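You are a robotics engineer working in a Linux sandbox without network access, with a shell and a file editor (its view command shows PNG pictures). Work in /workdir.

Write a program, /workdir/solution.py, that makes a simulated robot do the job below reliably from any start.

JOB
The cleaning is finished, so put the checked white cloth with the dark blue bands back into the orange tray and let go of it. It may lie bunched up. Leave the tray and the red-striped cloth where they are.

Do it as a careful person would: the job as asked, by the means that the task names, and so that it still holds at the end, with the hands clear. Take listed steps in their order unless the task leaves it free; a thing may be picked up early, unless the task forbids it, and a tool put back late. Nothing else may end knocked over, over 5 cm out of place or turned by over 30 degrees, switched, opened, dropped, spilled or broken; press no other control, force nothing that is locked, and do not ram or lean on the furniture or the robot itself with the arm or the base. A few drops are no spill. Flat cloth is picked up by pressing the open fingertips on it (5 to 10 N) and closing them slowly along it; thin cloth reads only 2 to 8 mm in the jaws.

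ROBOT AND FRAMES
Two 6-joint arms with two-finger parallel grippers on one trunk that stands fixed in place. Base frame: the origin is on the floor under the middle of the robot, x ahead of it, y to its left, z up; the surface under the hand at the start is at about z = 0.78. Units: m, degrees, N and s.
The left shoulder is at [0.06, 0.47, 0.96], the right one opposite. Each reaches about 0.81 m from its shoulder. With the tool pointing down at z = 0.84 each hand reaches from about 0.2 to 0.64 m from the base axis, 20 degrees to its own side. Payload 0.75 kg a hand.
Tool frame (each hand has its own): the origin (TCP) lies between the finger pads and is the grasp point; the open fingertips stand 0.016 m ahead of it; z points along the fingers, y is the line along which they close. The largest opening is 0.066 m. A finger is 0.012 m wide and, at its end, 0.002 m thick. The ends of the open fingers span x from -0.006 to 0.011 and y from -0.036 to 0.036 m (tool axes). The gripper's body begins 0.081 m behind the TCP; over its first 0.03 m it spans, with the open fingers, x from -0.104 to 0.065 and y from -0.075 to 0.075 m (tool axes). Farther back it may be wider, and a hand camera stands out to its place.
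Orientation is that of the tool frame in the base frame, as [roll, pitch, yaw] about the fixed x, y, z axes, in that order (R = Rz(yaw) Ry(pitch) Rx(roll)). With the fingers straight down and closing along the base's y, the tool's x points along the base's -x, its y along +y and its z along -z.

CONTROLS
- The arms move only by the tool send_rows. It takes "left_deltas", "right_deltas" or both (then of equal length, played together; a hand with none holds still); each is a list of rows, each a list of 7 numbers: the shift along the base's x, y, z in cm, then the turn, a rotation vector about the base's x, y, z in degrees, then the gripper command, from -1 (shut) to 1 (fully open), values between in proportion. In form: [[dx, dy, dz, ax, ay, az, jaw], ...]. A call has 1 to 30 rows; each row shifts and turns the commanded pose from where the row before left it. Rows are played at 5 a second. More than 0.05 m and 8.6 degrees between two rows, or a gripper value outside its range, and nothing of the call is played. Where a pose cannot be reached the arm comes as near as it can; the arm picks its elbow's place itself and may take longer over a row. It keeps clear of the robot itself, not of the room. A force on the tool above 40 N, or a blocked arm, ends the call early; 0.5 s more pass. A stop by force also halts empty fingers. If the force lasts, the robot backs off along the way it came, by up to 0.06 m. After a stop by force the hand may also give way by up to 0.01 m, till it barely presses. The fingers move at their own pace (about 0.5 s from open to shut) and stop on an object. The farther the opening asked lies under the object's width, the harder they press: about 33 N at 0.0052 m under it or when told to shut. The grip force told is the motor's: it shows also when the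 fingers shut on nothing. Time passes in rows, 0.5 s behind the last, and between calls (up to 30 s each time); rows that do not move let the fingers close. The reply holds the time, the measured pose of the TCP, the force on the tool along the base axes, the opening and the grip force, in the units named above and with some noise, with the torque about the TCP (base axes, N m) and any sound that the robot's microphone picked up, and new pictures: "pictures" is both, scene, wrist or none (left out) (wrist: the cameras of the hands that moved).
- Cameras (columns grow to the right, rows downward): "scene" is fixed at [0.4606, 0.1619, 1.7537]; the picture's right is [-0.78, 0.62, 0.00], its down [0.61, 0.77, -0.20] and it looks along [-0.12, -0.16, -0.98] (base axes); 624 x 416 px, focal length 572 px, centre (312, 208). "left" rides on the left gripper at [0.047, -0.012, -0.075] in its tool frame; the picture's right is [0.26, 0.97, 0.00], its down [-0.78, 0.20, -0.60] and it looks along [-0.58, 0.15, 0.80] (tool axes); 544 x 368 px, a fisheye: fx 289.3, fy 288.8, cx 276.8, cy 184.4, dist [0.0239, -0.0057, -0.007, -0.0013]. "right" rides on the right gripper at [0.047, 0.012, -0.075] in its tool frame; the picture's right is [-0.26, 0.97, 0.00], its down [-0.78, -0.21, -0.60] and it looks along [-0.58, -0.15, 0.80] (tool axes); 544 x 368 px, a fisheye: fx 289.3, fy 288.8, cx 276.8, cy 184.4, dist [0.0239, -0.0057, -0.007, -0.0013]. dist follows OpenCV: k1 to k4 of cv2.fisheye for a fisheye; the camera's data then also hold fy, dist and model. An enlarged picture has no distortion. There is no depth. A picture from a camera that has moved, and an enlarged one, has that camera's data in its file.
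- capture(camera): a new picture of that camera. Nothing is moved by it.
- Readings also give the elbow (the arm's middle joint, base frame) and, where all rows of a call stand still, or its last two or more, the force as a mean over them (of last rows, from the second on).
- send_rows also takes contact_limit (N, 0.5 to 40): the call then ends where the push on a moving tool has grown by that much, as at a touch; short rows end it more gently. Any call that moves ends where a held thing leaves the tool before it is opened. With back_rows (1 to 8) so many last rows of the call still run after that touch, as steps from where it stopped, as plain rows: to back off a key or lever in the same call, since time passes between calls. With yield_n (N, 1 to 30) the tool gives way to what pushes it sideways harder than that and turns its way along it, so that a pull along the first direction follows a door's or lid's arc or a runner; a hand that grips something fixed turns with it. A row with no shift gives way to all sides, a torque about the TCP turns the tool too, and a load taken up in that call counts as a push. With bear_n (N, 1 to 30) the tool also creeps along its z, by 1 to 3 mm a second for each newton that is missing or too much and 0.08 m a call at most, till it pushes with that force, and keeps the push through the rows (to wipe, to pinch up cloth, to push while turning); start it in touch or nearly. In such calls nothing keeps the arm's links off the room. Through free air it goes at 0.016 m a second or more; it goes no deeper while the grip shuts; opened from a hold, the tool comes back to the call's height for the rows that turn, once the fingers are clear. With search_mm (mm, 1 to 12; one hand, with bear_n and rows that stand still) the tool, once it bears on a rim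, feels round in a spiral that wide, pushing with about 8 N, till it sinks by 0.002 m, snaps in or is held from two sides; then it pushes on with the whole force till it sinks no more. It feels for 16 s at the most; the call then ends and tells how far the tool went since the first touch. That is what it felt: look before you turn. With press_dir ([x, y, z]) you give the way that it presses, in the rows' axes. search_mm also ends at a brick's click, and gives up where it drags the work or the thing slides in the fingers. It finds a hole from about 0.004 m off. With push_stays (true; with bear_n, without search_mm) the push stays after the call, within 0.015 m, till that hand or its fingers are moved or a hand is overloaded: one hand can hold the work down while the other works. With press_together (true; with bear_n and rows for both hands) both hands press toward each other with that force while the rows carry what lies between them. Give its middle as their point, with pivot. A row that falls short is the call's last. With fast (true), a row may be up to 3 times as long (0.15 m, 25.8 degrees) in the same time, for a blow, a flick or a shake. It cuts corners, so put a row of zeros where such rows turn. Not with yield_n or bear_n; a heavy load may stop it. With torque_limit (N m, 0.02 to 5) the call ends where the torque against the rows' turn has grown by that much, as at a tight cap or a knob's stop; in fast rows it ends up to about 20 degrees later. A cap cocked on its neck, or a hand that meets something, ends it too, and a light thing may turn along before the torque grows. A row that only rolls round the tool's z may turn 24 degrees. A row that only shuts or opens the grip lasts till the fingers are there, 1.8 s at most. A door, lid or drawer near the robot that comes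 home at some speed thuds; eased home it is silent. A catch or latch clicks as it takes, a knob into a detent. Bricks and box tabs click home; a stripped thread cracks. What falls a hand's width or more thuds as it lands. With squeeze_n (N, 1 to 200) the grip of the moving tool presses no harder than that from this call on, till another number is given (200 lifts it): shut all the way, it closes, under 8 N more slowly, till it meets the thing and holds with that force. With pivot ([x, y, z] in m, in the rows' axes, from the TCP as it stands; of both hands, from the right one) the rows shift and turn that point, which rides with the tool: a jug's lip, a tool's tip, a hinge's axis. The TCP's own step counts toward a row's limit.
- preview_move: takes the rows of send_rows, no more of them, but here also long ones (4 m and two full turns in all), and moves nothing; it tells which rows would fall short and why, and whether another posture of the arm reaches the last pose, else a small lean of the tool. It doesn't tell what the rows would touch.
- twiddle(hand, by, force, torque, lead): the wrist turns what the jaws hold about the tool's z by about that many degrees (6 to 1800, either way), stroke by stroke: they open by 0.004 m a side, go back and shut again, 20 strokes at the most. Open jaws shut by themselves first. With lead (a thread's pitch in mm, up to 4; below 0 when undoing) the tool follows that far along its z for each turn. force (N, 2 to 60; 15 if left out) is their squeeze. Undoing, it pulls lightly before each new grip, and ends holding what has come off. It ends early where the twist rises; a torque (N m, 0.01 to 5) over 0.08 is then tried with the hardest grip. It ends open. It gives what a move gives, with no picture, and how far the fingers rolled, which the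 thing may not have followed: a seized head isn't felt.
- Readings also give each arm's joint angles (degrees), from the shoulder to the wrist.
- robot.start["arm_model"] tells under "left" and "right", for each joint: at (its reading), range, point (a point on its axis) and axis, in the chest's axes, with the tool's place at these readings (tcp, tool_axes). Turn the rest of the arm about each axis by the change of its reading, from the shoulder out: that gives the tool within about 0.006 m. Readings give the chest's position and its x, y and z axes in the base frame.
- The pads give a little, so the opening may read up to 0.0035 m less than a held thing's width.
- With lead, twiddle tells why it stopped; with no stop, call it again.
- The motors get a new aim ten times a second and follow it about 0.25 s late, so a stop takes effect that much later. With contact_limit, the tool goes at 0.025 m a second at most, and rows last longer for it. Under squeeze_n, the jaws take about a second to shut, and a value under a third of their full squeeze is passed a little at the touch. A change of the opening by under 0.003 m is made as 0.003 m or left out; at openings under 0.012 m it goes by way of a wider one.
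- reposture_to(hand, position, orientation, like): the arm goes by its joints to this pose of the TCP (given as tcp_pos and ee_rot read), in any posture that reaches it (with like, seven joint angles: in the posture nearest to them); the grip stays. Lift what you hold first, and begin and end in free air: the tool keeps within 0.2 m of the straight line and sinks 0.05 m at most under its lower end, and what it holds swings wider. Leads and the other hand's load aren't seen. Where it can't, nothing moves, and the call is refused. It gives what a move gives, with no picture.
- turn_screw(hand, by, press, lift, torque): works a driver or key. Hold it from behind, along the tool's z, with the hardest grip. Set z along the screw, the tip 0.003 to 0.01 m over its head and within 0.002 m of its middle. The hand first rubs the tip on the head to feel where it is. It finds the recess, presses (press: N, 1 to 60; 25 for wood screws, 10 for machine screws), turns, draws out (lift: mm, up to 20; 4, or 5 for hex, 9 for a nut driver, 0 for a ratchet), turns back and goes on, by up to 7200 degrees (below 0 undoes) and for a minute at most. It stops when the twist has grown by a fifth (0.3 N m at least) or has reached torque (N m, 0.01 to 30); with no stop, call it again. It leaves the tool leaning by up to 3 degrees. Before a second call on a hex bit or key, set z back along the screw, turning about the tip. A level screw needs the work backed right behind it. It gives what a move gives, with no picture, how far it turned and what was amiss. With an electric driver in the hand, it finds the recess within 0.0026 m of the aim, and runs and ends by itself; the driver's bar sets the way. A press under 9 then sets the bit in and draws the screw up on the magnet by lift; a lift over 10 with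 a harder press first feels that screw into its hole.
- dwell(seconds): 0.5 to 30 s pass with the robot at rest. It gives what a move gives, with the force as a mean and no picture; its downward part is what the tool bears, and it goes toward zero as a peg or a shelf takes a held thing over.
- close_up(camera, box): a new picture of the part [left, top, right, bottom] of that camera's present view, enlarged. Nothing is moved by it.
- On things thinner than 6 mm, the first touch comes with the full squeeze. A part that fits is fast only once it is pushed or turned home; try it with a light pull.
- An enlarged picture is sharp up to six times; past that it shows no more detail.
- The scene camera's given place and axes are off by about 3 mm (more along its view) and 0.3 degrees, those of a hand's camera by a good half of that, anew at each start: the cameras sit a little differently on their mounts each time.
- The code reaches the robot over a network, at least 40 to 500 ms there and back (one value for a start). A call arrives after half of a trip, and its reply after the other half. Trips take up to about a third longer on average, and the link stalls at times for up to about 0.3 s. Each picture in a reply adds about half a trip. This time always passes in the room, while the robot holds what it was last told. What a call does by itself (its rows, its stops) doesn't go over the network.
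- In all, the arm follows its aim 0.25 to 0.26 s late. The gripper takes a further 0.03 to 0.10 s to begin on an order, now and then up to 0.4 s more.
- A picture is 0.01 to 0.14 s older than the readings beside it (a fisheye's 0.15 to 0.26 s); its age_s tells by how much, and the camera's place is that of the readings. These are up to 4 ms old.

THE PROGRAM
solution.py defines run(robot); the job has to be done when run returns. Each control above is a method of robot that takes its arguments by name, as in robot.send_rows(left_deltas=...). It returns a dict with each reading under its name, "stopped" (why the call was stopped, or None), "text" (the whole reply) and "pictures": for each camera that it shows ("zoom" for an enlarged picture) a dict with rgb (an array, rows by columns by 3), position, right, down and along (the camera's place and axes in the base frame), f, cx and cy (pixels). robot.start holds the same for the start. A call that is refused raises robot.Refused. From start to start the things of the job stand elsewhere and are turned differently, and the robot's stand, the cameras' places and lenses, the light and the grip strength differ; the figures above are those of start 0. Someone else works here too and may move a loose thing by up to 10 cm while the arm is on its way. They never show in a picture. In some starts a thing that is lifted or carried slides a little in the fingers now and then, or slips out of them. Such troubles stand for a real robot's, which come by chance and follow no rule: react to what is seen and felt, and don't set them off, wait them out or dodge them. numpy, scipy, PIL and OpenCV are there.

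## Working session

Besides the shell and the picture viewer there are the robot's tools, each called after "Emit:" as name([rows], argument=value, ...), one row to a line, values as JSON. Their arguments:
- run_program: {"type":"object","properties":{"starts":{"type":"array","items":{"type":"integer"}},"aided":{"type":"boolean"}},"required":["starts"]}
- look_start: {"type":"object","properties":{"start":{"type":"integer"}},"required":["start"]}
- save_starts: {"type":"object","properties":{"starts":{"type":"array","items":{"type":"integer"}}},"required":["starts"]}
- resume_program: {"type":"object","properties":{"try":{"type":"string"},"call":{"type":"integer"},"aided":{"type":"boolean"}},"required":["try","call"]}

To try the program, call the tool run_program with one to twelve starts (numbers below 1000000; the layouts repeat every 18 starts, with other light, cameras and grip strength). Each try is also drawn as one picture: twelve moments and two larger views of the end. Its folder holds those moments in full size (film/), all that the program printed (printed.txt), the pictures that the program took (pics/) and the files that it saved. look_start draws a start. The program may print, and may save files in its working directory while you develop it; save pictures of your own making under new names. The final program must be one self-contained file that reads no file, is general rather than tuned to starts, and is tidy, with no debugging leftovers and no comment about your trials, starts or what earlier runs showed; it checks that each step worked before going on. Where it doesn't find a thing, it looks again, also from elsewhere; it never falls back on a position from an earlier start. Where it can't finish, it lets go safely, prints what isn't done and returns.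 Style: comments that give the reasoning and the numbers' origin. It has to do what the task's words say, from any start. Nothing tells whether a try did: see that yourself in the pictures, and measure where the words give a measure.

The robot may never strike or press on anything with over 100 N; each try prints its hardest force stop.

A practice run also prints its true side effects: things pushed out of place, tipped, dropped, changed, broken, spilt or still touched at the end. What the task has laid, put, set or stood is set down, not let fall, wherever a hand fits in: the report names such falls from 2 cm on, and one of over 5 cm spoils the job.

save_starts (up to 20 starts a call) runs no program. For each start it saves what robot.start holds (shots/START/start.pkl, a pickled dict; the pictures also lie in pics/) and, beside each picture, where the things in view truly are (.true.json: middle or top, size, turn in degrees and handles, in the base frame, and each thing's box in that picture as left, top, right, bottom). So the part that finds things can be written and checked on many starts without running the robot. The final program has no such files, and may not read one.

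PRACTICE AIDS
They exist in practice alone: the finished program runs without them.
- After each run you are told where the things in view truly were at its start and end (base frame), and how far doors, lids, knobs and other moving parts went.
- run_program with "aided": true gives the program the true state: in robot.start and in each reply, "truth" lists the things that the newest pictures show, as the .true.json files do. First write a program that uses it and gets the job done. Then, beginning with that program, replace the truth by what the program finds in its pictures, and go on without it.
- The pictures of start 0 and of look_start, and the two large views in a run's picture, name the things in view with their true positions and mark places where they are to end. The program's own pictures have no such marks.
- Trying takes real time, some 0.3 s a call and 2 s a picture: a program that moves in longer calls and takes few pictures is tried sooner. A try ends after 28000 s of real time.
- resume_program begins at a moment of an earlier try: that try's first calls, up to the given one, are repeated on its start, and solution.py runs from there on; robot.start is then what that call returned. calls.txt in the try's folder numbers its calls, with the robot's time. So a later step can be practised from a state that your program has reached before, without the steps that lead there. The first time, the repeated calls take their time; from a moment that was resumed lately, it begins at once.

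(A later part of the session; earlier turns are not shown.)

View /workdir/dev/s.png

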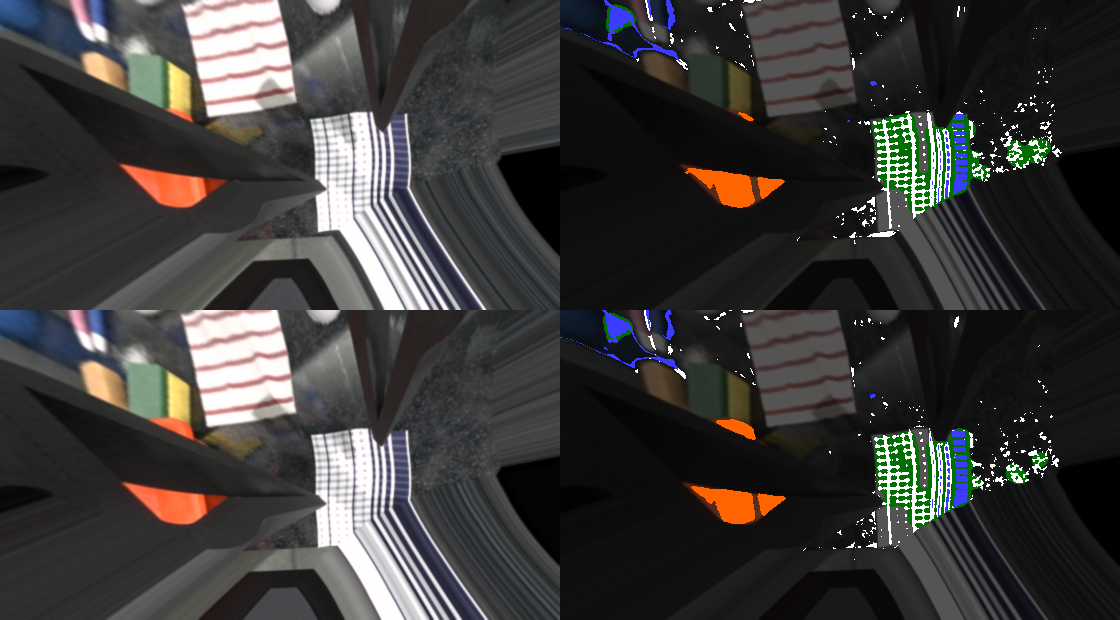

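```bash
cd /workdir && cat dev/core.py
```

```text
"""Put the checked cloth back into the orange tray.

Each round: clear the view, find tray and cloth, pinch the cloth, carry it,
set it down and look at the result. The shoulders are far apart, so at times
no hand reaches both things. Then one hand sets the cloth down beside the tray
and the next round gives it to the other. A missed pinch, a slip, a thing that
was moved or cloth left over the rim also just lead to another round.
"""
import cv2
import numpy as np
from scipy.spatial.transform import Rotation

SIDE = {"left": 1, "right": -1}
OPEN, SHUT = 1.0, -1.0
ROUNDS = 10

# The things (m). The tray's figures are its outer size at the rim, and how
# far its sloping walls reach in from there.
COUNTER_Z = 0.78
TRAY_SIZE = np.array([0.276, 0.213])
TRAY_WALL = 0.026
RIM_Z = COUNTER_Z + 0.058
CLOTH_AREA = 0.24 * 0.20

# Heights of the TCP (m).
TOUCH_Z = COUNTER_Z + 0.018   # fingertips (0.016 ahead of the TCP) on the cloth
LOW_Z = COUNTER_Z + 0.05      # a pinch starts here; a heap is let go here
HOVER_Z = COUNTER_Z + 0.15    # well above the tray and any heap
CARRY_Z = RIM_Z + 0.23        # held near its middle the cloth hangs 0.16 to 0.20
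HIGH_CARRY_Z = RIM_Z + 0.31   # its whole diagonal

# In front of each shoulder and over the counter: out of the scene camera's way.
PARK = {hand: np.array([0.36, 0.50 * side, CARRY_Z]) for hand, side in SIDE.items()}
# From this height a hand camera sees a strip of counter about 0.2 m deep clear
# of its fingers, so two places a hand cover all that the arms can reach.
LOOKOUTS = {hand: [np.array([x, 0.18 * side, 1.10]) for x in (0.30, 0.42)]
            for hand, side in SIDE.items()}

# Greatest leans of the tool from upright (degrees). Flat cloth needs both
# fingertips pressed evenly on it, a heap forgives more, and letting go only
# needs the gripper's body to stay over the rim.
LEAN_FLAT, LEAN_HEAP, LEAN_RELEASE = 8, 25, 48
PRESS_N = 7           # the middle of the 5 to 10 N that picks up flat cloth
FOLD_WIDTH = 0.001    # a fold reads about 0.002 m in the jaws, empty jaws 0


class Trouble(Exception):
    """This round can't go on; the text says why."""


# ------------------------------------------------------------------ seeing

CELL = 0.002  # m, about one pixel of the scene camera
GRID = np.stack(np.meshgrid(np.arange(0.10, 0.72, CELL), np.arange(-0.56, 0.56, CELL),
                            indexing="ij"), axis=-1)
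VIEW_Z = COUNTER_Z + 0.01  # between flat cloth and the flanks of a heap


def disc(diameter):
    n = round(diameter / CELL) | 1
    return cv2.getStructuringElement(cv2.MORPH_ELLIPSE, (n, n))


def morph(mask, operation, diameter):
    return cv2.morphologyEx(mask.astype(np.uint8), operation, disc(diameter)) > 0


def pieces(mask):
    count, labels = cv2.connectedComponents(mask.astype(np.uint8))
    return (labels == k for k in range(1, count))


def area(mask):
    return np.count_nonzero(mask) * CELL ** 2


def filled(mask):
    """The mask together with all that it encloses."""
    outlines, _ = cv2.findContours(mask.astype(np.uint8), cv2.RETR_EXTERNAL, cv2.CHAIN_APPROX_SIMPLE)
    return cv2.drawContours(np.zeros(mask.shape, np.uint8), outlines, -1, 1, cv2.FILLED) > 0


def project(picture, points):
    """Pixel columns and rows of points given in the base frame."""
    rays = points - np.asarray(picture["position"])
    x, y, z = (rays @ np.asarray(picture[axis]) for axis in ("right", "down", "along"))
    if picture.get("model") == "fisheye":
        radius = np.hypot(x, y) + 1e-9
        angle = np.arctan2(radius, z)
        # The polynomial holds out to the picture's corners (1.2 rad) only.
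        bend = np.polyval([*picture["dist"][::-1], 1], np.minimum(angle, 1.2) ** 2)
        scale = angle * bend / radius
    else:
        scale = 1 / np.maximum(z, 1e-3)
    return (picture["cx"] + picture["f"] * x * scale,
            picture["cy"] + picture.get("fy", picture["f"]) * y * scale)


def sample(picture, points):
    """White-balanced colours at an array of points, and which are in view."""
    rgb = picture["rgb"].astype(np.float32)
    high, low = rgb.max(axis=2), rgb.min(axis=2)
    grey = rgb[(low > 0.75 * high) & (high > 40) & (high < 240)]
    if len(grey) > 500:  # counter, floor and robot are grey: their tint is the camera's
        rgb /= np.median(grey / grey[:, 1:2], axis=0)
    u, v = (a.astype(np.float32) for a in project(picture, points))
    seen = (u >= 0) & (u <= rgb.shape[1] - 1) & (v >= 0) & (v <= rgb.shape[0] - 1)
    colours = cv2.remap(rgb, u, v, cv2.INTER_LINEAR, borderMode=cv2.BORDER_REPLICATE)
    return cv2.GaussianBlur(colours, (0, 0), 0.7), seen


def is_navy(r, g, b):
    """The bands have red : green : blue = 1 : 1 : 1.5; other blue things have less red."""
    return (b > 1.25 * g) & (b - g > 6) & (r > 0.8 * g) & (r < 1.2 * g) & (g < 90)


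class View:
    """A picture redrawn on GRID as if seen from straight above."""

    def __init__(self, picture):
        colours, self.seen = sample(picture, np.dstack([GRID, np.full(GRID.shape[:2], VIEW_Z)]))
        r, g, b = colours.transpose(2, 0, 1)

        # The tray is 3.3 : 1 : 0.4. Red stripes have as much blue as green, wood
        # and card far less red, and the tray's reflections are dark.
        self.reddish = self.seen & (r > 1.6 * g)
        self.orange = morph(self.seen & (r > 2 * g) & (b < 0.7 * g) & (r > 70), cv2.MORPH_OPEN, 0.006)
        # Where each cell's line of sight passes the height of the rim.
        eye = np.asarray(picture["position"])
        self.at_rim = eye[:2] + (GRID - eye[:2]) * (eye[2] - RIM_Z) / (eye[2] - VIEW_Z)

        # Checks and bands are grey or blue lines under 14 mm wide on a bright
        # ground. They fill over a third of the cloth; the red-striped cloth,
        # floor, basin and glare show next to none.
        ground = cv2.morphologyEx(g, cv2.MORPH_CLOSE, disc(0.014))
        lines = (ground > 65) & (g < 0.9 * ground) & (r > 0.8 * g) & (b > 0.97 * g) & (b > 0.93 * r)
        self.navy = self.seen & is_navy(r, g, b)
        self.marks = self.seen & lines | self.navy
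        dense = cv2.blur(self.marks.astype(np.float32), (11, 11)) > 0.22
        self.pattern = morph(filled(morph(dense, cv2.MORPH_CLOSE, 0.012)), cv2.MORPH_OPEN, 0.03)

    def rim_points(self):
        """The tray's cells at rim height, without small orange things elsewhere."""
        parts = sorted((self.at_rim[p] for p in pieces(self.orange) if area(p) > 15e-4), key=len)
        near = [p for p in parts if np.linalg.norm(p.mean(0) - parts[-1].mean(0)) < TRAY_SIZE[0]]
        return np.concatenate(near) if near else np.empty((0, 2))

    def cloth_cells(self, tray):
        """In the tray's shade the checks fade, but there the cloth is what isn't orange."""
        cells = self.pattern.copy()
        other = self.seen & ~self.reddish & (tray.beyond(self.at_rim) < -0.008)
        for piece in pieces(morph(other, cv2.MORPH_OPEN, 0.01)):
            if area(piece & self.marks) > 2e-4:
                cells |= piece
        return cells

    def encloses(self, cells):
        """Whether unbroken orange runs all round these cells: nothing lies over the rim."""
        return area(cells & filled(self.reddish)) > 0.95 * area(cells)


class Tray:
    """The rectangle of the rim."""

    def __init__(self, points):
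        centre, size, angle = cv2.minAreaRect(points.astype(np.float32))
        angle = np.radians(angle + (90 if size[0] < size[1] else 0))
        self.centre = np.array(centre)
        self.axes = np.array([[np.cos(angle), np.sin(angle)], [-np.sin(angle), np.cos(angle)]])
        # Too small means partly hidden. Views from the hands are off by up to
        # 0.02 m, so several together may make it a little too large.
        excess = np.sort(size)[::-1] - TRAY_SIZE
        self.whole = bool(np.all((excess > -0.015) & (excess < 0.04)))

    def beyond(self, xy):
        """How far points lie outside the rim's outer edge (below 0: inside)."""
        return (np.abs((xy - self.centre) @ self.axes.T) - TRAY_SIZE / 2).max(axis=-1)

    def agrees_with(self, points):
        """False if orange shows where this tray is not: it has been moved."""
        return area(self.beyond(points) > 0.012) < 8e-4


class Cloth:
    """The largest patch of the cloth's pattern in one or more views."""

    def __init__(self, views, tray):
        cells = np.any([view.cloth_cells(tray) for view in views], axis=0)
        navy = np.any([view.navy for view in views], axis=0)
        seen = np.any([view.seen for view in views], axis=0)
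        # Even tightly bunched it covers some 80 cm2; print on a label covers 20.
        patches = [p for p in pieces(morph(cells, cv2.MORPH_CLOSE, 0.02))
                   if area(p) > (30e-4 if area(p & navy) > 1e-4 else 55e-4)]
        self.found = bool(patches)
        if self.found:
            self.cells = max(patches, key=area)
            self.centre = GRID[self.cells].mean(axis=0)
            self.flat = area(self.cells) > 0.7 * CLOTH_AREA
            self.whole = (area(self.cells) > 0.85 * CLOTH_AREA
                          or seen[morph(self.cells, cv2.MORPH_DILATE, 0.02)].all())
            self.in_tray = any(view.encloses(self.cells) for view in views)

    def agrees_with(self, view, margin):
        """False if the pattern shows up to 0.1 m farther out than the margin allows."""
        gap = cv2.distanceTransform((~self.cells).astype(np.uint8), cv2.DIST_L2, 3) * CELL
        return area(view.pattern & (gap > margin) & (gap < margin + 0.1)) < 15e-4


# ---------------------------------------------------------------- planning

DOWN = Rotation.from_euler("xyz", [180, 0, 180], degrees=True)
LEANS = np.radians(np.arange(0, 75.1, 0.25))

# Points on the open gripper, in tool axes, from its data: the fingers widen from
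# their tips to the body, and the camera's housing stands out before the body.
GRIPPER = np.array(
    [[x * (0.011 + 0.02 * s), y * (0.036 + 0.039 * s), 0.016 - 0.097 * s]
     for s in np.linspace(0, 1, 7) for x in (-1, 1) for y in np.linspace(-1, 1, 5)]
    + [[x, y, -0.081] for x in (-0.104, -0.07, 0.05, 0.065) for y in np.linspace(-0.075, 0.075, 7)]
    + [[0.065, y, -0.065] for y in (-0.03, 0, 0.03)])


def at(xy, z):
    return np.array([xy[0], xy[1], z])


def clears(position, rotation, tray):
    """Whether the open gripper stays 0.015 m off the tray's walls."""
    points = position + rotation.apply(GRIPPER)
    beyond = tray.beyond(points[:, :2])
    return not np.any((points[:, 2] < RIM_Z + 0.015) & (beyond < 0.015) & (beyond > -TRAY_WALL - 0.015))


class Arm:
    """How one arm has to hold its tool to reach a place."""

    def __init__(self, start, hand):
        model = start["arm_model"][hand]
        shoulder, elbow, wrist = (np.array(model["point"][k]) for k in (1, 3, 5))
        self.shoulder = np.array(start["chest position"]) + shoulder @ np.array(start["chest axes"])
        self.tool_length = np.linalg.norm(model["tcp"] - wrist)
        # Nearer to full stretch, the joints' friction reads like a collision.
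        self.reach = 0.94 * (np.linalg.norm(elbow - shoulder) + np.linalg.norm(wrist - elbow))

    def bearing(self, position):
        return np.degrees(np.arctan2(*(position - self.shoulder)[1::-1]))

    def lean(self, position, spin=0):
        """The least outward lean (degrees) that brings the wrist within reach."""
        heading = np.radians(self.bearing(position) + spin)
        fingers = np.stack([np.cos(heading) * np.sin(LEANS), np.sin(heading) * np.sin(LEANS),
                            -np.cos(LEANS)], axis=1)
        stretch = np.linalg.norm(position - self.tool_length * fingers - self.shoulder, axis=1)
        within = stretch <= self.reach
        return np.degrees(LEANS[within.argmax() if within.any() else -1])

    def rotation(self, position, spin=0):
        """The tool leans about its closing line, so that both fingertips stay level.

        With no spin that line is square to the arm, whose sag then can't tip it.
        """
        angles = [self.bearing(position) + spin, -self.lean(position, spin)]
        return Rotation.from_euler("ZY", angles, degrees=True) * DOWN

    def release_place(self, xy, tray):
        """The lowest place over xy at which to let go, or None if out of reach."""
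        for z in np.arange(LOW_Z, LOW_Z + 0.045, 0.005):
            place = at(xy, z)
            if self.lean(place) <= LEAN_RELEASE and clears(place, self.rotation(place), tray):
                return place
        return None


def plan_pinch(arms, cloth, tray):
    """The hand, spot and spin of a pinch near the cloth's middle and clear of the tray."""
    depth = cv2.distanceTransform(cloth.cells.astype(np.uint8), cv2.DIST_L2, 3) * CELL
    spots = GRID[::4, ::4][depth[::4, ::4] >= min(0.03, 0.4 * depth.max())]
    offsets = np.linalg.norm(spots - cloth.centre, axis=1)
    best, least = None, np.inf
    for hand, arm in arms.items():
        # Costs are in metres off the middle, where the cloth hangs shortest:
        # to spare it a second pick-up is worth 0.04 m, 45 degrees of spin 0.01 m.
        relay = 0.04 * (arm.release_place(tray.centre, tray) is None)
        for k in np.argsort(offsets):
            place = at(spots[k], TOUCH_Z)
            for spin in (0, 30, -30, 60, -60, 90):
                cost = offsets[k] + relay + abs(spin) * 0.01 / 45
                if (cost < least and arm.lean(place, spin) <= (LEAN_FLAT if cloth.flat else LEAN_HEAP)
                        and clears(place, arm.rotation(place, spin), tray)):
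                    best, least = (hand, spots[k], spin), cost
    if best is None:
        raise Trouble("no hand can pinch the cloth where it lies")
    return best


def plan_release(arm, source, tray):
    """The middle of the tray or, failing that, a place for the other hand to take over.

    That place is on the line back to where the cloth lay, so on the counter,
    with room for a heap (0.08 m in radius) and a hand beside the tray.
    """
    line = np.linspace(tray.centre, source, 60)
    for xy in [tray.centre, *line[tray.beyond(line) > 0.11], source]:
        place = arm.release_place(xy, tray)
        if place is not None:
            return place
    return at(source, LOW_Z)


# ------------------------------------------------------------------ acting

class Job:
    def __init__(self, robot):
        self.robot = robot
        self.reading = robot.start
        self.arms = {hand: Arm(robot.start, hand) for hand in SIDE}
        self.jaw = dict.fromkeys(SIDE, OPEN)
        self.roll = dict.fromkeys(SIDE, 0.0)  # degrees, levels the fingertips
        self.tray = None
        self.source = None  # where the held cloth was picked up

    def position(self, hand):
        return np.array(self.reading[hand + "_tcp_pos"])

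    def rotation(self, hand):
        return Rotation.from_euler("xyz", self.reading[hand + "_ee_rot"], degrees=True)

    def width(self, hand):
        return self.reading[hand + "_grip_width"]

    def picture(self, camera):
        return self.robot.capture(camera=camera)["pictures"][camera]

    def send(self, hand, rows, **options):
        self.reading = self.robot.send_rows(**{hand + "_deltas": np.array(rows, float).tolist()}, **options)
        return self.reading["stopped"]

    def grip(self, hand, values, **options):
        self.jaw[hand] = values[-1]
        return self.send(hand, [[0] * 6 + [value] for value in values], **options)

    def aim(self, hand, position, spin):
        return self.arms[hand].rotation(position, spin) * Rotation.from_euler("x", self.roll[hand], degrees=True)

    def line_rows(self, hand, goal, spin, step):
        """Rows along a straight line, with the tool leaning as each point needs."""
        start = self.position(hand)
        twist = (self.rotation(hand) * self.aim(hand, start, spin).inv()).as_rotvec()
        count = int(np.linalg.norm(goal - start) / step) + 1
        while True:
            points = np.linspace(start, goal, count + 1)
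            poses = Rotation.concatenate([Rotation.from_rotvec(twist * rest) * self.aim(hand, point, spin)
                                          for point, rest in zip(points, np.linspace(1, 0, count + 1))])
            turns = (poses[1:] * poses[:-1].inv()).as_rotvec(degrees=True)
            if np.linalg.norm(turns, axis=1).max() < 8 or count > 80:  # a row may turn 8.6 degrees
                rows = np.c_[100 * np.diff(points, axis=0), turns, np.full(count, self.jaw[hand])]
                return [*rows, [0] * 6 + [self.jaw[hand]]]
            count += 1 + count // 8

    def move(self, hand, goal, spin=0, within=0.03, level=np.inf):
        """Go to the goal, to within so many metres and degrees of level fingertips.

        The soft joints stop short, so what is left is sent again.
        """
        step = 0.02 if self.jaw[hand] == SHUT else 0.035  # slowly, lest the cloth swing
        stops = 0
        for _ in range(4):
            rows = self.line_rows(hand, goal, spin, step)
            stopped = None
            while rows and not stopped:
                stopped, rows = self.send(hand, rows[:30]), rows[30:]
            if self.jaw[hand] == SHUT:
                self.check_hold(hand)
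            stops += bool(stopped)
            if stops > 1:
                raise Trouble(f"the {hand} arm was stopped ({stopped})")
            closing = self.rotation(hand).apply([0, 1, 0]) - self.aim(hand, goal, spin).apply([0, 1, 0])
            miss = np.linalg.norm(goal - self.position(hand))
            if not stopped and miss < within and np.degrees(abs(closing[2])) < level:
                return
        if miss > 0.03:
            raise Trouble(f"the {hand} hand fell {miss:.2f} m short")

    def park(self):
        for hand in SIDE:
            here = self.position(hand)
            if here[2] < HOVER_Z:
                self.move(hand, at(here, HOVER_Z + 0.03), self.spin_now(hand))
            if np.linalg.norm(here - PARK[hand]) > 0.03:
                self.move(hand, PARK[hand])

    def spin_now(self, hand):
        x, y, _ = self.rotation(hand).apply([0, 1, 0])
        return (np.degrees(np.arctan2(-x, y)) - self.arms[hand].bearing(self.position(hand)) + 180) % 360 - 180

    def pictures(self):
        """The scene camera's view with the arms aside, then views from the free hands."""
        self.park()
        yield self.picture("scene")
        for hand, arm in self.arms.items():
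            if self.jaw[hand] == OPEN:
                for place in LOOKOUTS[hand]:
                    self.move(hand, place, spin=-arm.bearing(place))
                    yield self.picture(hand)
                self.park()

    def survey(self, cloth_too=True):
        """Find the tray, and the cloth, looking from more places till they are seen whole."""
        views, points, tray, cloth = [], np.empty((0, 2)), None, None
        for picture in self.pictures():
            views.append(View(picture))
            if tray is None:
                points = np.concatenate([points, views[-1].rim_points()])
                if len(points) and Tray(points).whole:
                    tray = Tray(points)
                elif len(points) and self.tray and self.tray.agrees_with(points):
                    tray = self.tray  # partly covered, but still where it was seen whole
                else:
                    continue
            if cloth_too:
                cloth = Cloth(views, tray)
            if not cloth_too or cloth.found and cloth.whole:
                break
        self.park()
        if tray is None:
            raise Trouble("the orange tray isn't to be seen")
        self.tray = tray
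        if cloth_too and not cloth.found:
            raise Trouble("the checked cloth isn't to be seen")
        return cloth

    def tray_stayed(self):
        return self.tray.agrees_with(View(self.picture("scene")).rim_points())

    def check_hold(self, hand):
        """A last corner can read as empty jaws, so look before opening them up here."""
        if self.width(hand) >= FOLD_WIDTH:
            return
        # The 0.03 m of cloth that would hang right under the fingertips.
        tips = self.position(hand) + self.rotation(hand).apply([0, 0, 0.016])
        across, drop = np.meshgrid(np.linspace(-0.01, 0.01, 9), np.linspace(0.01, 0.04, 13))
        patch = tips + across[..., None] * self.rotation(hand).apply([0, 1, 0]) - drop[..., None] * [0, 0, 1]
        colours, seen = sample(self.picture(hand), patch)
        r, g, b = colours[seen].T
        if np.count_nonzero(is_navy(r, g, b) | (g > 60) & (r < 1.3 * g)) < 0.3 * seen.sum():
            self.grip(hand, [OPEN])
            raise Trouble("the cloth slipped out of the fingers")

    def pinch(self, hand, spot, spin, cloth):
        """Press the open fingertips on the cloth and close them; true if they hold a fold."""
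        self.move(hand, at(spot, HOVER_Z), spin, within=0.015)
        scene = View(self.picture("scene"))
        # The hand camera's place is less sure, and from so near a heap looks wider.
        if not (cloth.agrees_with(scene, 0.02) and self.tray.agrees_with(scene.rim_points())
                and cloth.agrees_with(View(self.picture(hand)), 0.03 if cloth.flat else 0.06)):
            raise Trouble("the cloth or the tray has been moved")
        # Half a degree is 0.6 mm between the fingertips. With much more, one
        # of them drags the cloth along and no fold rises.
        self.move(hand, at(spot, LOW_Z), spin, within=0.008, level=0.4)
        press = {"bear_n": PRESS_N, "press_dir": [0, 0, -1]}
        for _ in range(2):  # it creeps 0.016 m a second: 0.04 m in 13 rows
            stopped = self.grip(hand, [OPEN] * 13, **press)
            height = self.position(hand)[2] - TOUCH_Z
            if stopped or height < 0.01:
                break
        if stopped or not -0.015 < height < 0.025:
            raise Trouble("the fingertips found no firm ground under the cloth")
        self.grip(hand, [*np.linspace(OPEN, SHUT, 11)[1:], SHUT], **press)
        for _ in range(5):  # the jaws take a while to squeeze a thick fold tight
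            before = self.width(hand), self.reading[hand + "_grip_force"]
            self.grip(hand, [SHUT] * 3)
            if before[0] - self.width(hand) < 0.0003 and self.reading[hand + "_grip_force"] > 10:
                break
        if self.width(hand) < FOLD_WIDTH:
            self.grip(hand, [OPEN])
            return False
        self.source = spot
        return True

    def set_down(self, hand, place):
        """Lower the cloth till it lies as a heap under the fingers, then let go."""
        self.move(hand, place, within=0.008)
        self.grip(hand, [-0.5, 0, OPEN])

    def carry(self, hand, spin, height):
        """Take the pinched cloth to the tray or toward it; true if it went into the tray."""
        self.move(hand, at(self.source, height), spin, within=0.02)
        for _ in range(3):
            if self.tray_stayed():
                place = plan_release(self.arms[hand], self.source, self.tray)
                self.move(hand, at(place, height), within=0.015)
                if self.tray_stayed():
                    self.move(hand, at(place, HOVER_Z))
                    if self.tray_stayed():
                        self.set_down(hand, place)
                        return self.tray.beyond(place[:2]) < 0
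                    self.move(hand, at(place, height))
            print("The tray has been moved; finding it again.")
            self.survey(cloth_too=False)
        raise Trouble("the tray doesn't stay in one place")

    def free_hands(self):
        """After trouble, put the cloth back where it was taken rather than let it fall."""
        for hand in SIDE:
            if self.jaw[hand] == SHUT:
                try:
                    self.move(hand, at(self.source, max(self.position(hand)[2], CARRY_Z)))
                    self.set_down(hand, at(self.source, LOW_Z))
                except (Trouble, self.robot.Refused) as trouble:
                    print(f"While putting the cloth back: {trouble}.")
                    self.grip(hand, [OPEN])

    def work(self):
        """Go round till the cloth is seen to lie in the tray; true if it does."""
        height, missed, delivered = CARRY_Z, None, False
        for rounds_left in range(ROUNDS, -1, -1):
            try:
                cloth = self.survey()
                if cloth.in_tray or not rounds_left:
                    return cloth.in_tray
                if delivered:
                    print("The cloth lies over the rim; lifting it higher this time.")
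                    height = HIGH_CARRY_Z
                if missed:
                    # A cloth that slid along the closing line was dragged by
                    # the lower fingertip: roll the tool to raise that one.
                    hand, closing, centre = missed
                    slid = (cloth.centre - centre) @ closing
                    self.roll[hand] += 1.5 * np.sign(slid) * (0.012 < abs(slid) < 0.045)
                missed, delivered = None, False
                hand, spot, spin = plan_pinch(self.arms, cloth, self.tray)
                if self.pinch(hand, spot, spin, cloth):
                    delivered = self.carry(hand, spin, height)
                else:
                    print("The pinch caught no fold.")
                    missed = hand, self.rotation(hand).apply([0, 1, 0])[:2], cloth.centre
            except (Trouble, self.robot.Refused) as trouble:
                print(f"Round broken off: {trouble}.")
                self.free_hands()
        return False


def run(robot):
    job = Job(robot)
    if job.work():
        print("Done: the checked cloth lies in the orange tray and the hands are clear.")
        return
    try:
        job.park()
    except (Trouble, robot.Refused) as trouble:
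        print(f"The hands are not clear: {trouble}.")
    print("Not done: the checked cloth does not lie wholly in the orange tray.")
```

```bash
cd /workdir && cat dev/wrap.py && ls dev runs && sed -n '/^def run/,$p' solution.py | tail -80
```

```text
# ---- development wrapper
_core_run = run
class _Log:
    def __init__(s, r):
        s.r = r; s.start = r.start; s.Refused = r.Refused; s.f = open('log.txt', 'w'); s.n = 0
    def __getattr__(s, name):
        def call(**kw):
            import sys
            fr = sys._getframe(1); who = []
            while fr and len(who) < 4:
                who.append(fr.f_code.co_name); fr = fr.f_back
            L = getattr(s.r, name)(**kw); s.n += 1
            line = f"{s.n} {'<'.join(w for w in who if w not in ('send','call'))}"
            if name == 'send_rows':
                for h in SIDE:
                    if h + '_deltas' in kw:
                        line += f" t={L['t']:.0f} {h[0]} n={len(kw[h+'_deltas'])} p={L[h+'_tcp_pos']} r={L[h+'_ee_rot']} F={np.round(L[h+'_wrist_force']).astype(int).tolist()} w={L[h+'_grip_width']} g={L[h+'_grip_force']}"
                if L['stopped']: line += f" STOP {L['stopped']}"
                ex = [l for l in L['text'].split('\n') if not l.startswith(('left_', 'right_', 't:', 'chest', 'left joints allow', 'right joints allow'))]
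                if ex: line += f" {ex}"
            else:
                line += f" {kw}"
            for t in L.get('truth', []):
                if t['name'] == 'checked cloth': line += f" | cloth {t['centre']} top {t['top_z']}"
                if t['name'] == 'orange tray': line += f" | tray {t['centre'][:2]} {t['yaw']}"
            s.f.write(line + '\n'); s.f.flush()
            return L
        return call
def run(robot):
    _core_run(_Log(robot))
dev:
cam.py
chk.py
col.py
core.py
exp1.py
exp2.py
exp3.py
head.py
m0.png
m1.png
m2.png
mont.py
s.png
sheet.py
t1.py
t2.py
t3.py
t4.py
tab.py
vis.py
wrap.py

runs:
002_start2
003_start15
003_start16
003_start9
004_start1
004_start10
004_start16
004_start3
004_start7
004_start9
006_start36
006_start45
006_start50
006_start53
007_start50
007_start53
007_start7
def run(robot):
    job = Job(robot)
    if job.work():
        print("Done: the checked cloth lies in the orange tray and the hands are clear.")
        return
    try:
        job.park()
    except (Trouble, robot.Refused) as trouble:
        print(f"The hands are not clear: {trouble}.")
    print("Not done: the checked cloth does not lie wholly in the orange tray.")

def run(robot):
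    j=Job(robot); out=open('res.txt','w')
    cloth=j.survey(); h,spot,spin=plan_pinch(j.arms,cloth,j.tray)
    j.move(h,at(spot,HOVER_Z),spin,within=0.015); j.move(h,at(spot,LOW_Z),spin,within=0.008,level=0.4)
    press={"bear_n":7,"press_dir":[0,0,-1]}
    j.grip(h,[OPEN]*13,**press)
    def rec():
        R=j.rotation(h); T=R.inv().apply(j.reading[h+'_wrist_torque'])
        out.write(f"({-np.degrees(R.apply([0,1,0])[2]):.1f},{(j.position(h)[2]-0.79)*1000:.1f},{T[0]:.2f},{j.reading[h+'_wrist_force'][2]:.0f}) "); out.flush()
    rec()
    for d in [1.5]*4+[-1.5]*8+[1.5]*4:
        ax=j.rotation(h).apply([1,0,0])*d
        j.send(h,[[0,0,0,*ax,1]]+[[0]*6+[1]]*3,**press); rec()
    out.write('\n')
```

```bash
cd /workdir && for d in runs/007*; do echo $d; find $d -name res.txt | xargs cat; done; cat dev/t4.py; cat dev/t3.py; cat dev/t2.py; cat dev/cam.py
```

```text
runs/007_start50
(0.1,6.1,0.23,11) (1.6,5.6,0.23,12) (3.2,4.8,0.30,12) (4.2,5.3,-0.65,10) (5.8,6.7,-0.75,11) (4.4,5.7,-0.26,14) (3.4,4.8,0.01,13) (1.8,5.3,0.53,14) (0.6,5.9,0.58,11) (-1.1,6.8,0.55,12) (-2.8,7.3,0.62,12) (-3.9,7.9,0.49,13) (-5.7,8.7,0.59,11) (-4.6,8.3,0.23,13) (-3.0,7.5,0.18,12) (-1.5,7.1,0.22,14) (-0.1,6.6,0.13,10) 
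runs/007_start53
(-0.0,6.9,0.20,12) (1.6,6.5,0.26,14) (3.0,6.0,0.25,13) (4.1,6.2,-0.59,12) (5.6,7.3,-0.56,10) (4.4,6.2,-0.50,16) (3.3,5.5,0.34,10) (1.7,6.4,0.58,12) (0.3,6.7,0.52,11) (-1.2,7.2,0.53,12) (-2.6,7.8,0.55,11) (-4.3,8.6,0.55,12) (-5.6,9.0,0.57,12) (-4.6,8.8,0.19,10) (-3.1,8.0,0.17,13) (-1.5,7.5,0.18,13) (-0.1,7.1,0.17,12) 
runs/007_start7
(0.0,7.8,-0.28,13) (1.3,8.4,-0.60,10) (2.6,9.3,-0.57,13) (4.4,10.1,-0.65,11) (5.7,10.9,-0.66,12) (4.5,10.5,-0.16,11) (3.1,9.4,-0.32,12) (1.5,8.8,-0.20,13) (0.1,8.1,-0.14,9) (-1.2,7.3,0.49,15) (-2.5,8.4,0.61,10) (-3.9,9.3,0.60,11) (-5.3,10.2,0.59,12) (-4.4,9.7,0.23,13) (-2.9,8.9,0.24,12) (-1.5,7.8,0.27,13) (-0.3,7.7,-0.49,11) 
import sys,glob; sys.path.insert(0,'dev')
from cam import load
from core import *
from t3 import show
bad=[]
for d in sorted(glob.glob('runs/006*')):
    fs=sorted(glob.glob(d+'/pics/*.png'))[3:]
    log=[l for l in open(glob.glob(d+'/**/log.txt',recursive=True)[0]) if l.split()[1].startswith('picture<')]
    out=[]
    for f,l in zip(fs,log):
        v=View(load(f))
        if 'survey' in l:
            tr=Tray(v.rim_points()); c=Cloth([v],tr); gap=cv2.distanceTransform((~c.cells).astype(np.uint8),cv2.DIST_L2,3)*CELL
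        elif 'pinch' in l:
            m=0.02 if 'scene' in f else (0.03 if c.flat else 0.06)
            a=area(v.pattern&(gap>m)&(gap<m+0.1))*1e4; out.append(f[-13:-8]+':%d'%a)
            if a>12 and 'right' in f: bad.append(f)
        elif 'tray_st' in l: out.append('T%d'%(area(tr.beyond(v.rim_points())>0.012)*1e4))
    print(d,*out)
if bad: cv2.imwrite('dev/s.png',np.vstack([show(f) for f in bad[:2]]))
import sys,glob; sys.path.insert(0,'dev')
from cam import load
from core import *
def show(f):
    p=load(f); v=View(p); c,_=sample(p,np.dstack([GRID,np.full(GRID.shape[:2],VIEW_Z)]))
    a=np.clip(c,0,255).astype(np.uint8); b=a//3; b[v.pattern]=(0,110,0); b[v.marks]=255; b[v.navy]=(60,60,255); b[v.orange]=(255,100,0)
    return np.hstack([k[::-1,::-1] for k in(a,b)])[:,:,::-1]
if __name__=='__main__':
    cv2.imwrite('dev/s.png',np.vstack([show(f) for f in sys.argv[1:]]))
import sys,glob,json,pickle,time; sys.path.insert(0,'dev')
from cam import load
from core import *
for f in sorted(glob.glob('runs/00[234]*/pics/001_scene.png'))+[sorted(glob.glob(d+'/pics/*scene.png'))[-1] for d in sorted(glob.glob('runs/00[23]*'))]+[sorted(glob.glob('runs/003_start15/pics/*scene.png'))[11]]:
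    s=int(f.split('start')[1].split('/')[0])
    T={t['name']:t for c in('scene','right','left') for t in json.load(open(f'shots/{s}/pics/000_{c}.true.json'))['things']}
    st=pickle.load(open(f'shots/{s}/start.pkl','rb')); arms={h:Arm(st,h) for h in SIDE}
    t0=time.time(); v=View(load(f)); pts=v.rim_points(); tr=Tray(pts); c=Cloth([v],tr); t1=time.time()
    h,spot,spin=plan_pinch(arms,c,tr); pl=plan_release(arms[h],spot,tr)
    print(f[5:16],'tray err',np.round((tr.centre-T['orange tray']['centre'][:2])*1000),np.round(cv2.minAreaRect(pts.astype(np.float32))[1],3),tr.whole,'cloth',np.round(c.centre,3),round(area(c.cells)*1e4),c.flat,c.whole,c.in_tray,h,np.round(spot,3),spin,np.round(pl,3),round(arms[h].lean(pl)),round(arms[h].lean(at(pl,CARRY_Z))),'%.2f %.2f'%(t1-t0,time.time()-t1))
import json,cv2,numpy as np
def load(f):
    p=json.load(open(f.replace('.png','.json'))); p['rgb']=cv2.imread(f)[:,:,::-1].copy(); return p
def project(pic,P):
    d=np.asarray(P,float)-pic['position']
    x,y,z=(d@np.array(pic[k]) for k in('right','down','along'))
    if pic.get('model')=='fisheye':
        r=np.hypot(x,y)+1e-9; th=np.arctan2(r,z); k=pic['dist']
        s=th*(1+k[0]*th**2+k[1]*th**4+k[2]*th**6+k[3]*th**8)/r
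    else: s=1/np.maximum(z,1e-6)
    return np.stack([pic['f']*x*s+pic['cx'],pic.get('fy',pic['f'])*y*s+pic['cy']],-1)
def top(pic,z=0.781,x=(0.15,0.75),y=(-0.45,0.5),c=0.002):
    X,Y=np.meshgrid(np.arange(x[1],x[0],-c),np.arange(y[1],y[0],-c),indexing='ij')
    uv=project(pic,np.stack([X,Y,np.full_like(X,z)],-1)).astype(np.float32)
    return cv2.remap(pic['rgb'],uv[...,0],uv[...,1],cv2.INTER_LINEAR)
```

```bash
cd /workdir && cat $(find runs/006_start45 -name log.txt) | cut -c1-260 | head -80; cat runs/006_start45/printed.txt
```

```text
1 move<park<pictures t=2 l n=7 p=[0.3642, 0.5, 1.066] r=[-179.9, -0.2, -174.5] F=[14, 0, 5] w=0.066 g=0.0 | cloth [0.422, -0.112, 0.781] top 0.782 | tray [0.369, 0.254] -89.0
2 move<park<pictures t=6 r n=14 p=[0.3597, -0.499, 1.0684] r=[178.9, -1.0, 174.5] F=[-2, 2, -8] w=0.066 g=0.0 | cloth [0.422, -0.112, 0.781] top 0.782 | tray [0.369, 0.254] -89.0
3 picture<pictures<survey<work {'camera': 'scene'} | cloth [0.422, -0.112, 0.781] top 0.782 | tray [0.369, 0.254] -89.0
4 move<pinch<work t=10 r n=13 p=[0.4185, -0.1151, 0.9349] r=[179.6, 0.8, -135.7] F=[-14, -15, -3] w=0.066 g=0.1 | cloth [0.422, -0.112, 0.781] top 0.782 | tray [0.369, 0.254] -89.0
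5 picture<pinch<work<run {'camera': 'scene'} | cloth [0.422, -0.112, 0.781] top 0.782 | tray [0.369, 0.254] -89.0
6 move<park<pictures t=15 r n=13 p=[0.3625, -0.4966, 1.061] r=[-179.7, -1.5, 174.6] F=[2, 1, -9] w=0.066 g=0.1 | cloth [0.422, -0.112, 0.781] top 0.782 | tray [0.369, 0.254] -89.0
7 picture<pictures<survey<work {'camera': 'scene'} | cloth [0.422, -0.112, 0.781] top 0.782 | tray [0.369, 0.254] -89.0
8 move<pinch<work t=19 r n=13 p=[0.4175, -0.1159, 0.9379] r=[180.0, 1.6, -135.5] F=[-14, -16, -4] w=0.066 g=0.1 | cloth [0.422, -0.112, 0.781] top 0.782 | tray [0.369, 0.254] -89.0
9 picture<pinch<work<run {'camera': 'scene'} | cloth [0.422, -0.112, 0.781] top 0.782 | tray [0.369, 0.254] -89.0
10 move<park<pictures t=24 r n=13 p=[0.3607, -0.4961, 1.0604] r=[179.9, -1.4, 174.5] F=[3, 0, -9] w=0.066 g=0.0 | cloth [0.422, -0.112, 0.781] top 0.782 | tray [0.369, 0.254] -89.0
11 picture<pictures<survey<work {'camera': 'scene'} | cloth [0.422, -0.112, 0.781] top 0.782 | tray [0.369, 0.254] -89.0
12 move<pinch<work t=28 r n=13 p=[0.4174, -0.1157, 0.9363] r=[179.8, 1.5, -135.2] F=[-15, -15, -4] w=0.066 g=0.1 | cloth [0.422, -0.112, 0.781] top 0.782 | tray [0.369, 0.254] -89.0
13 picture<pinch<work<run {'camera': 'scene'} | cloth [0.422, -0.112, 0.781] top 0.782 | tray [0.369, 0.254] -89.0
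14 move<park<pictures t=33 r n=13 p=[0.362, -0.495, 1.0615] r=[-179.7, -1.3, 174.7] F=[2, 0, -8] w=0.066 g=0.0 | cloth [0.422, -0.112, 0.781] top 0.782 | tray [0.369, 0.254] -89.0
15 picture<pictures<survey<work {'camera': 'scene'} | cloth [0.422, -0.112, 0.781] top 0.782 | tray [0.369, 0.254] -89.0
16 move<pinch<work t=37 r n=13 p=[0.4179, -0.1171, 0.9364] r=[-179.9, 1.3, -135.8] F=[-14, -15, -4] w=0.066 g=0.1 | cloth [0.422, -0.112, 0.781] top 0.782 | tray [0.369, 0.254] -89.0
17 picture<pinch<work<run {'camera': 'scene'} | cloth [0.422, -0.112, 0.781] top 0.782 | tray [0.369, 0.254] -89.0
18 picture<pinch<work<run {'camera': 'right'} | cloth [0.422, -0.112, 0.781] top 0.782 | tray [0.369, 0.254] -89.0
19 move<pinch<work t=41 r n=5 p=[0.422, -0.1111, 0.8347] r=[-180.0, 0.6, -135.2] F=[3, 1, 6] w=0.066 g=0.1 | cloth [0.422, -0.112, 0.781] top 0.782 | tray [0.369, 0.254] -89.0
20 grip<pinch<work t=44 r n=13 p=[0.4221, -0.1099, 0.7979] r=[-180.0, 1.0, -135.2] F=[7, 7, 13] w=0.066 g=0.1 | cloth [0.423, -0.111, 0.781] top 0.782 | tray [0.369, 0.254] -89.0
21 grip<pinch<work t=55 r n=11 p=[0.4219, -0.1085, 0.798] r=[179.8, 1.0, -135.0] F=[-8, -8, 12] w=0.0057 g=4.9 | cloth [0.423, -0.112, 0.786] top 0.815 | tray [0.369, 0.254] -89.0
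22 grip<pinch<work t=56 r n=3 p=[0.4219, -0.1085, 0.798] r=[179.9, 1.0, -135.0] F=[-7, -8, 11] w=0.0057 g=5.3 | cloth [0.423, -0.112, 0.786] top 0.815 | tray [0.369, 0.254] -89.0
23 grip<pinch<work t=58 r n=3 p=[0.4219, -0.1085, 0.798] r=[179.9, 1.0, -135.0] F=[-7, -6, 12] w=0.0057 g=4.7 | cloth [0.423, -0.112, 0.786] top 0.815 | tray [0.369, 0.254] -89.0
24 grip<pinch<work t=60 r n=3 p=[0.422, -0.1084, 0.798] r=[179.9, 1.0, -135.0] F=[-7, -5, 12] w=0.0057 g=5.3 | cloth [0.423, -0.112, 0.786] top 0.815 | tray [0.369, 0.254] -89.0
25 grip<pinch<work t=61 r n=3 p=[0.422, -0.1084, 0.798] r=[179.9, 1.0, -135.0] F=[-6, -5, 12] w=0.0057 g=5.3 | cloth [0.423, -0.112, 0.786] top 0.815 | tray [0.369, 0.254] -89.0
26 grip<pinch<work t=63 r n=3 p=[0.422, -0.1084, 0.798] r=[179.9, 1.0, -135.0] F=[-5, -5, 13] w=0.0057 g=4.8 | cloth [0.423, -0.112, 0.786] top 0.815 | tray [0.369, 0.254] -89.0
27 move<carry<work t=67 r n=15 p=[0.4211, -0.1115, 1.0359] r=[-180.0, 4.0, -135.1] F=[8, 8, -2] w=0.0053 g=3.7 | cloth [0.418, -0.108, 0.968] top 1.037 | tray [0.369, 0.254] -89.0
28 move<carry<work t=68 r n=3 p=[0.4209, -0.1115, 1.0676] r=[179.9, 8.2, -135.1] F=[3, 4, -5] w=0.0053 g=3.8 | cloth [0.419, -0.108, 0.999] top 1.069 | tray [0.369, 0.254] -89.0
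29 picture<tray_stayed<carry<work {'camera': 'scene'} | cloth [0.42, -0.108, 1.0] top 1.07 | tray [0.369, 0.254] -89.0
30 move<carry<work t=72 r n=8 p=[0.402, 0.0035, 1.0915] r=[179.9, 30.9, -126.1] F=[0, -1, 4] w=0.0055 g=4.4 | cloth [0.406, 0.012, 1.023] top 1.095 | tray [0.369, 0.254] -89.0
31 move<carry<work t=74 r n=3 p=[0.4037, 0.0074, 1.068] r=[179.9, 28.5, -125.9] F=[0, 0, 5] w=0.0055 g=4.4 | cloth [0.406, 0.016, 0.999] top 1.071 | tray [0.369, 0.254] -89.0
32 picture<tray_stayed<carry<work {'camera': 'scene'} | cloth [0.406, 0.016, 0.999] top 1.071 | tray [0.369, 0.254] -89.0
33 move<carry<work t=77 r n=8 p=[0.401, 0.0069, 0.9287] r=[180.0, 12.2, -125.4] F=[-11, -15, -2] w=0.0055 g=4.1 | cloth [0.399, 0.007, 0.859] top 0.929 | tray [0.369, 0.254] -89.0
34 picture<tray_stayed<carry<work {'camera': 'scene'} | cloth [0.399, 0.007, 0.859] top 0.929 | tray [0.369, 0.254] -89.0
35 move<set_down<carry t=80 r n=6 p=[0.4023, 0.0082, 0.8309] r=[-179.8, 7.0, -125.5] F=[-8, -11, 1] w=0.0055 g=4.1 | cloth [0.4, 0.0, 0.797] top 0.835 | tray [0.369, 0.254] -89.0
36 grip<set_down<carry t=82 r n=3 p=[0.4026, 0.008, 0.8305] r=[-179.7, 7.0, -125.4] F=[-1, -3, 0] w=0.066 g=0.0 | cloth [0.395, 0.003, 0.799] top 0.841 | tray [0.369, 0.254] -89.0
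37 move<park<pictures t=84 r n=5 p=[0.402, 0.0076, 0.9316] r=[179.8, 12.2, -125.6] F=[-1, 0, -8] w=0.066 g=0.1 | cloth [0.396, 0.003, 0.799] top 0.841 | tray [0.369, 0.254] -89.0
38 move<park<pictures t=89 r n=17 p=[0.3641, -0.4965, 1.0899] r=[-179.9, 1.3, 174.5] F=[1, 2, -8] w=0.066 g=0.1 | cloth [0.396, 0.003, 0.799] top 0.841 | tray [0.369, 0.254] -89.0
39 picture<pictures<survey<work {'camera': 'scene'} | cloth [0.396, 0.003, 0.799] top 0.841 | tray [0.369, 0.254] -89.0
40 move<pinch<work t=94 l n=17 p=[0.394, -0.0049, 0.9277] r=[-179.8, 10.9, 125.4] F=[-14, 19, -2] w=0.066 g=0.0 | cloth [0.396, 0.003, 0.799] top 0.841 | tray [0.369, 0.254] -89.0
41 picture<pinch<work<run {'camera': 'scene'} | cloth [0.396, 0.003, 0.799] top 0.841 | tray [0.369, 0.254] -89.0
42 picture<pinch<work<run {'camera': 'left'} | cloth [0.396, 0.003, 0.799] top 0.841 | tray [0.369, 0.254] -89.0
43 move<pinch<work t=97 l n=4 p=[0.3957, -0.0062, 0.8302] r=[180.0, 5.6, 125.1] F=[-14, 19, 2] w=0.066 g=0.0 | cloth [0.395, 0.003, 0.798] top 0.841 | tray [0.369, 0.254] -89.0
44 grip<pinch<work t=101 l n=13 p=[0.3981, -0.0106, 0.799] r=[179.9, 6.9, 125.0] F=[5, -6, 10] w=0.066 g=0.0 | cloth [0.397, 0.001, 0.792] top 0.827 | tray [0.369, 0.254] -89.0
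45 grip<pinch<work t=111 l n=11 p=[0.4, -0.0118, 0.7978] r=[179.8, 7.6, 124.9] F=[0, 2, 11] w=0.0065 g=10.5 | cloth [0.394, -0.007, 0.793] top 0.829 | tray [0.369, 0.254] -89.0
46 grip<pinch<work t=113 l n=3 p=[0.4, -0.0119, 0.7978] r=[179.8, 7.6, 124.9] F=[0, 2, 11] w=0.0065 g=10.0 | cloth [0.394, -0.007, 0.793] top 0.829 | tray [0.369, 0.254] -89.0
47 grip<pinch<work t=114 l n=3 p=[0.3999, -0.0119, 0.7978] r=[179.8, 7.6, 124.9] F=[0, 1, 11] w=0.0065 g=10.6 | cloth [0.394, -0.007, 0.793] top 0.829 | tray [0.369, 0.254] -89.0
48 move<carry<work t=118 l n=15 p=[0.394, -0.0083, 1.0303] r=[-179.9, 23.2, 125.0] F=[1, -3, -7] w=0.004 g=25.0 | cloth [0.392, -0.004, 1.01] top 1.058 | tray [0.369, 0.254] -89.0
49 move<carry<work t=120 l n=3 p=[0.3967, -0.0103, 1.0699] r=[-179.8, 27.7, 125.2] F=[-1, 1, -8] w=0.004 g=24.9 | cloth [0.396, -0.007, 1.049] top 1.096 | tray [0.369, 0.254] -89.0
50 picture<tray_stayed<carry<work {'camera': 'scene'} | cloth [0.396, -0.007, 1.05] top 1.097 | tray [0.369, 0.254] -89.0
51 move<carry<work t=125 l n=15 p=[0.3704, 0.2596, 1.0867] r=[179.7, 1.3, 145.4] F=[13, -10, 8] w=0.004 g=25.3 | cloth [0.36, 0.266, 1.067] top 1.118 | tray [0.369, 0.254] -89.0
52 move<carry<work t=126 l n=2 p=[0.3679, 0.2608, 1.0704] r=[-180.0, 0.4, 145.5] F=[12, -8, 6] w=0.004 g=24.9 | cloth [0.357, 0.268, 1.051] top 1.102 | tray [0.369, 0.254] -89.0
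53 picture<tray_stayed<carry<work {'camera': 'scene'} | cloth [0.357, 0.267, 1.051] top 1.101 | tray [0.369, 0.254] -89.0
54 move<carry<work t=130 l n=9 p=[0.3654, 0.2617, 0.9396] r=[180.0, 1.6, 145.9] F=[2, 0, 5] w=0.004 g=25.4 | cloth [0.356, 0.267, 0.919] top 0.97 | tray [0.369, 0.254] -89.0
55 picture<tray_stayed<carry<work {'camera': 'scene'} | cloth [0.355, 0.267, 0.919] top 0.97 | tray [0.369, 0.254] -89.0
56 move<set_down<carry t=133 l n=7 p=[0.3679, 0.2591, 0.8296] r=[-179.9, 0.1, 145.8] F=[1, 0, 5] w=0.004 g=25.3 | cloth [0.357, 0.264, 0.813] top 0.86 | tray [0.369, 0.254] -89.0
57 grip<set_down<carry t=140 l n=3 p=[0.3667, 0.2599, 0.8277] r=[-179.9, -0.2, 145.8] F=[1, 0, 4] w=0.066 g=0.1 | cloth [0.354, 0.259, 0.8] top 0.841 | tray [0.369, 0.254] -89.0
58 move<park<pictures t=142 l n=5 p=[0.3646, 0.2599, 0.9462] r=[-179.9, -2.1, 145.7] F=[1, -1, -9] w=0.066 g=0.1 | cloth [0.354, 0.259, 0.8] top 0.841 | tray [0.369, 0.254] -89.0
59 move<park<pictures t=144 l n=9 p=[0.3637, 0.4991, 1.071] r=[179.9, 0.3, -174.2] F=[1, -1, -9] w=0.066 g=0.1 | cloth [0.354, 0.259, 0.8] top 0.841 | tray [0.369, 0.254] -89.0
60 picture<pictures<survey<work {'camera': 'scene'} | cloth [0.354, 0.259, 0.8] top 0.841 | tray [0.369, 0.254] -89.0
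Round broken off: the cloth or the tray has been moved.
Round broken off: the cloth or the tray has been moved.
Round broken off: the cloth or the tray has been moved.
Done: the checked cloth lies in the orange tray and the hands are clear.
```

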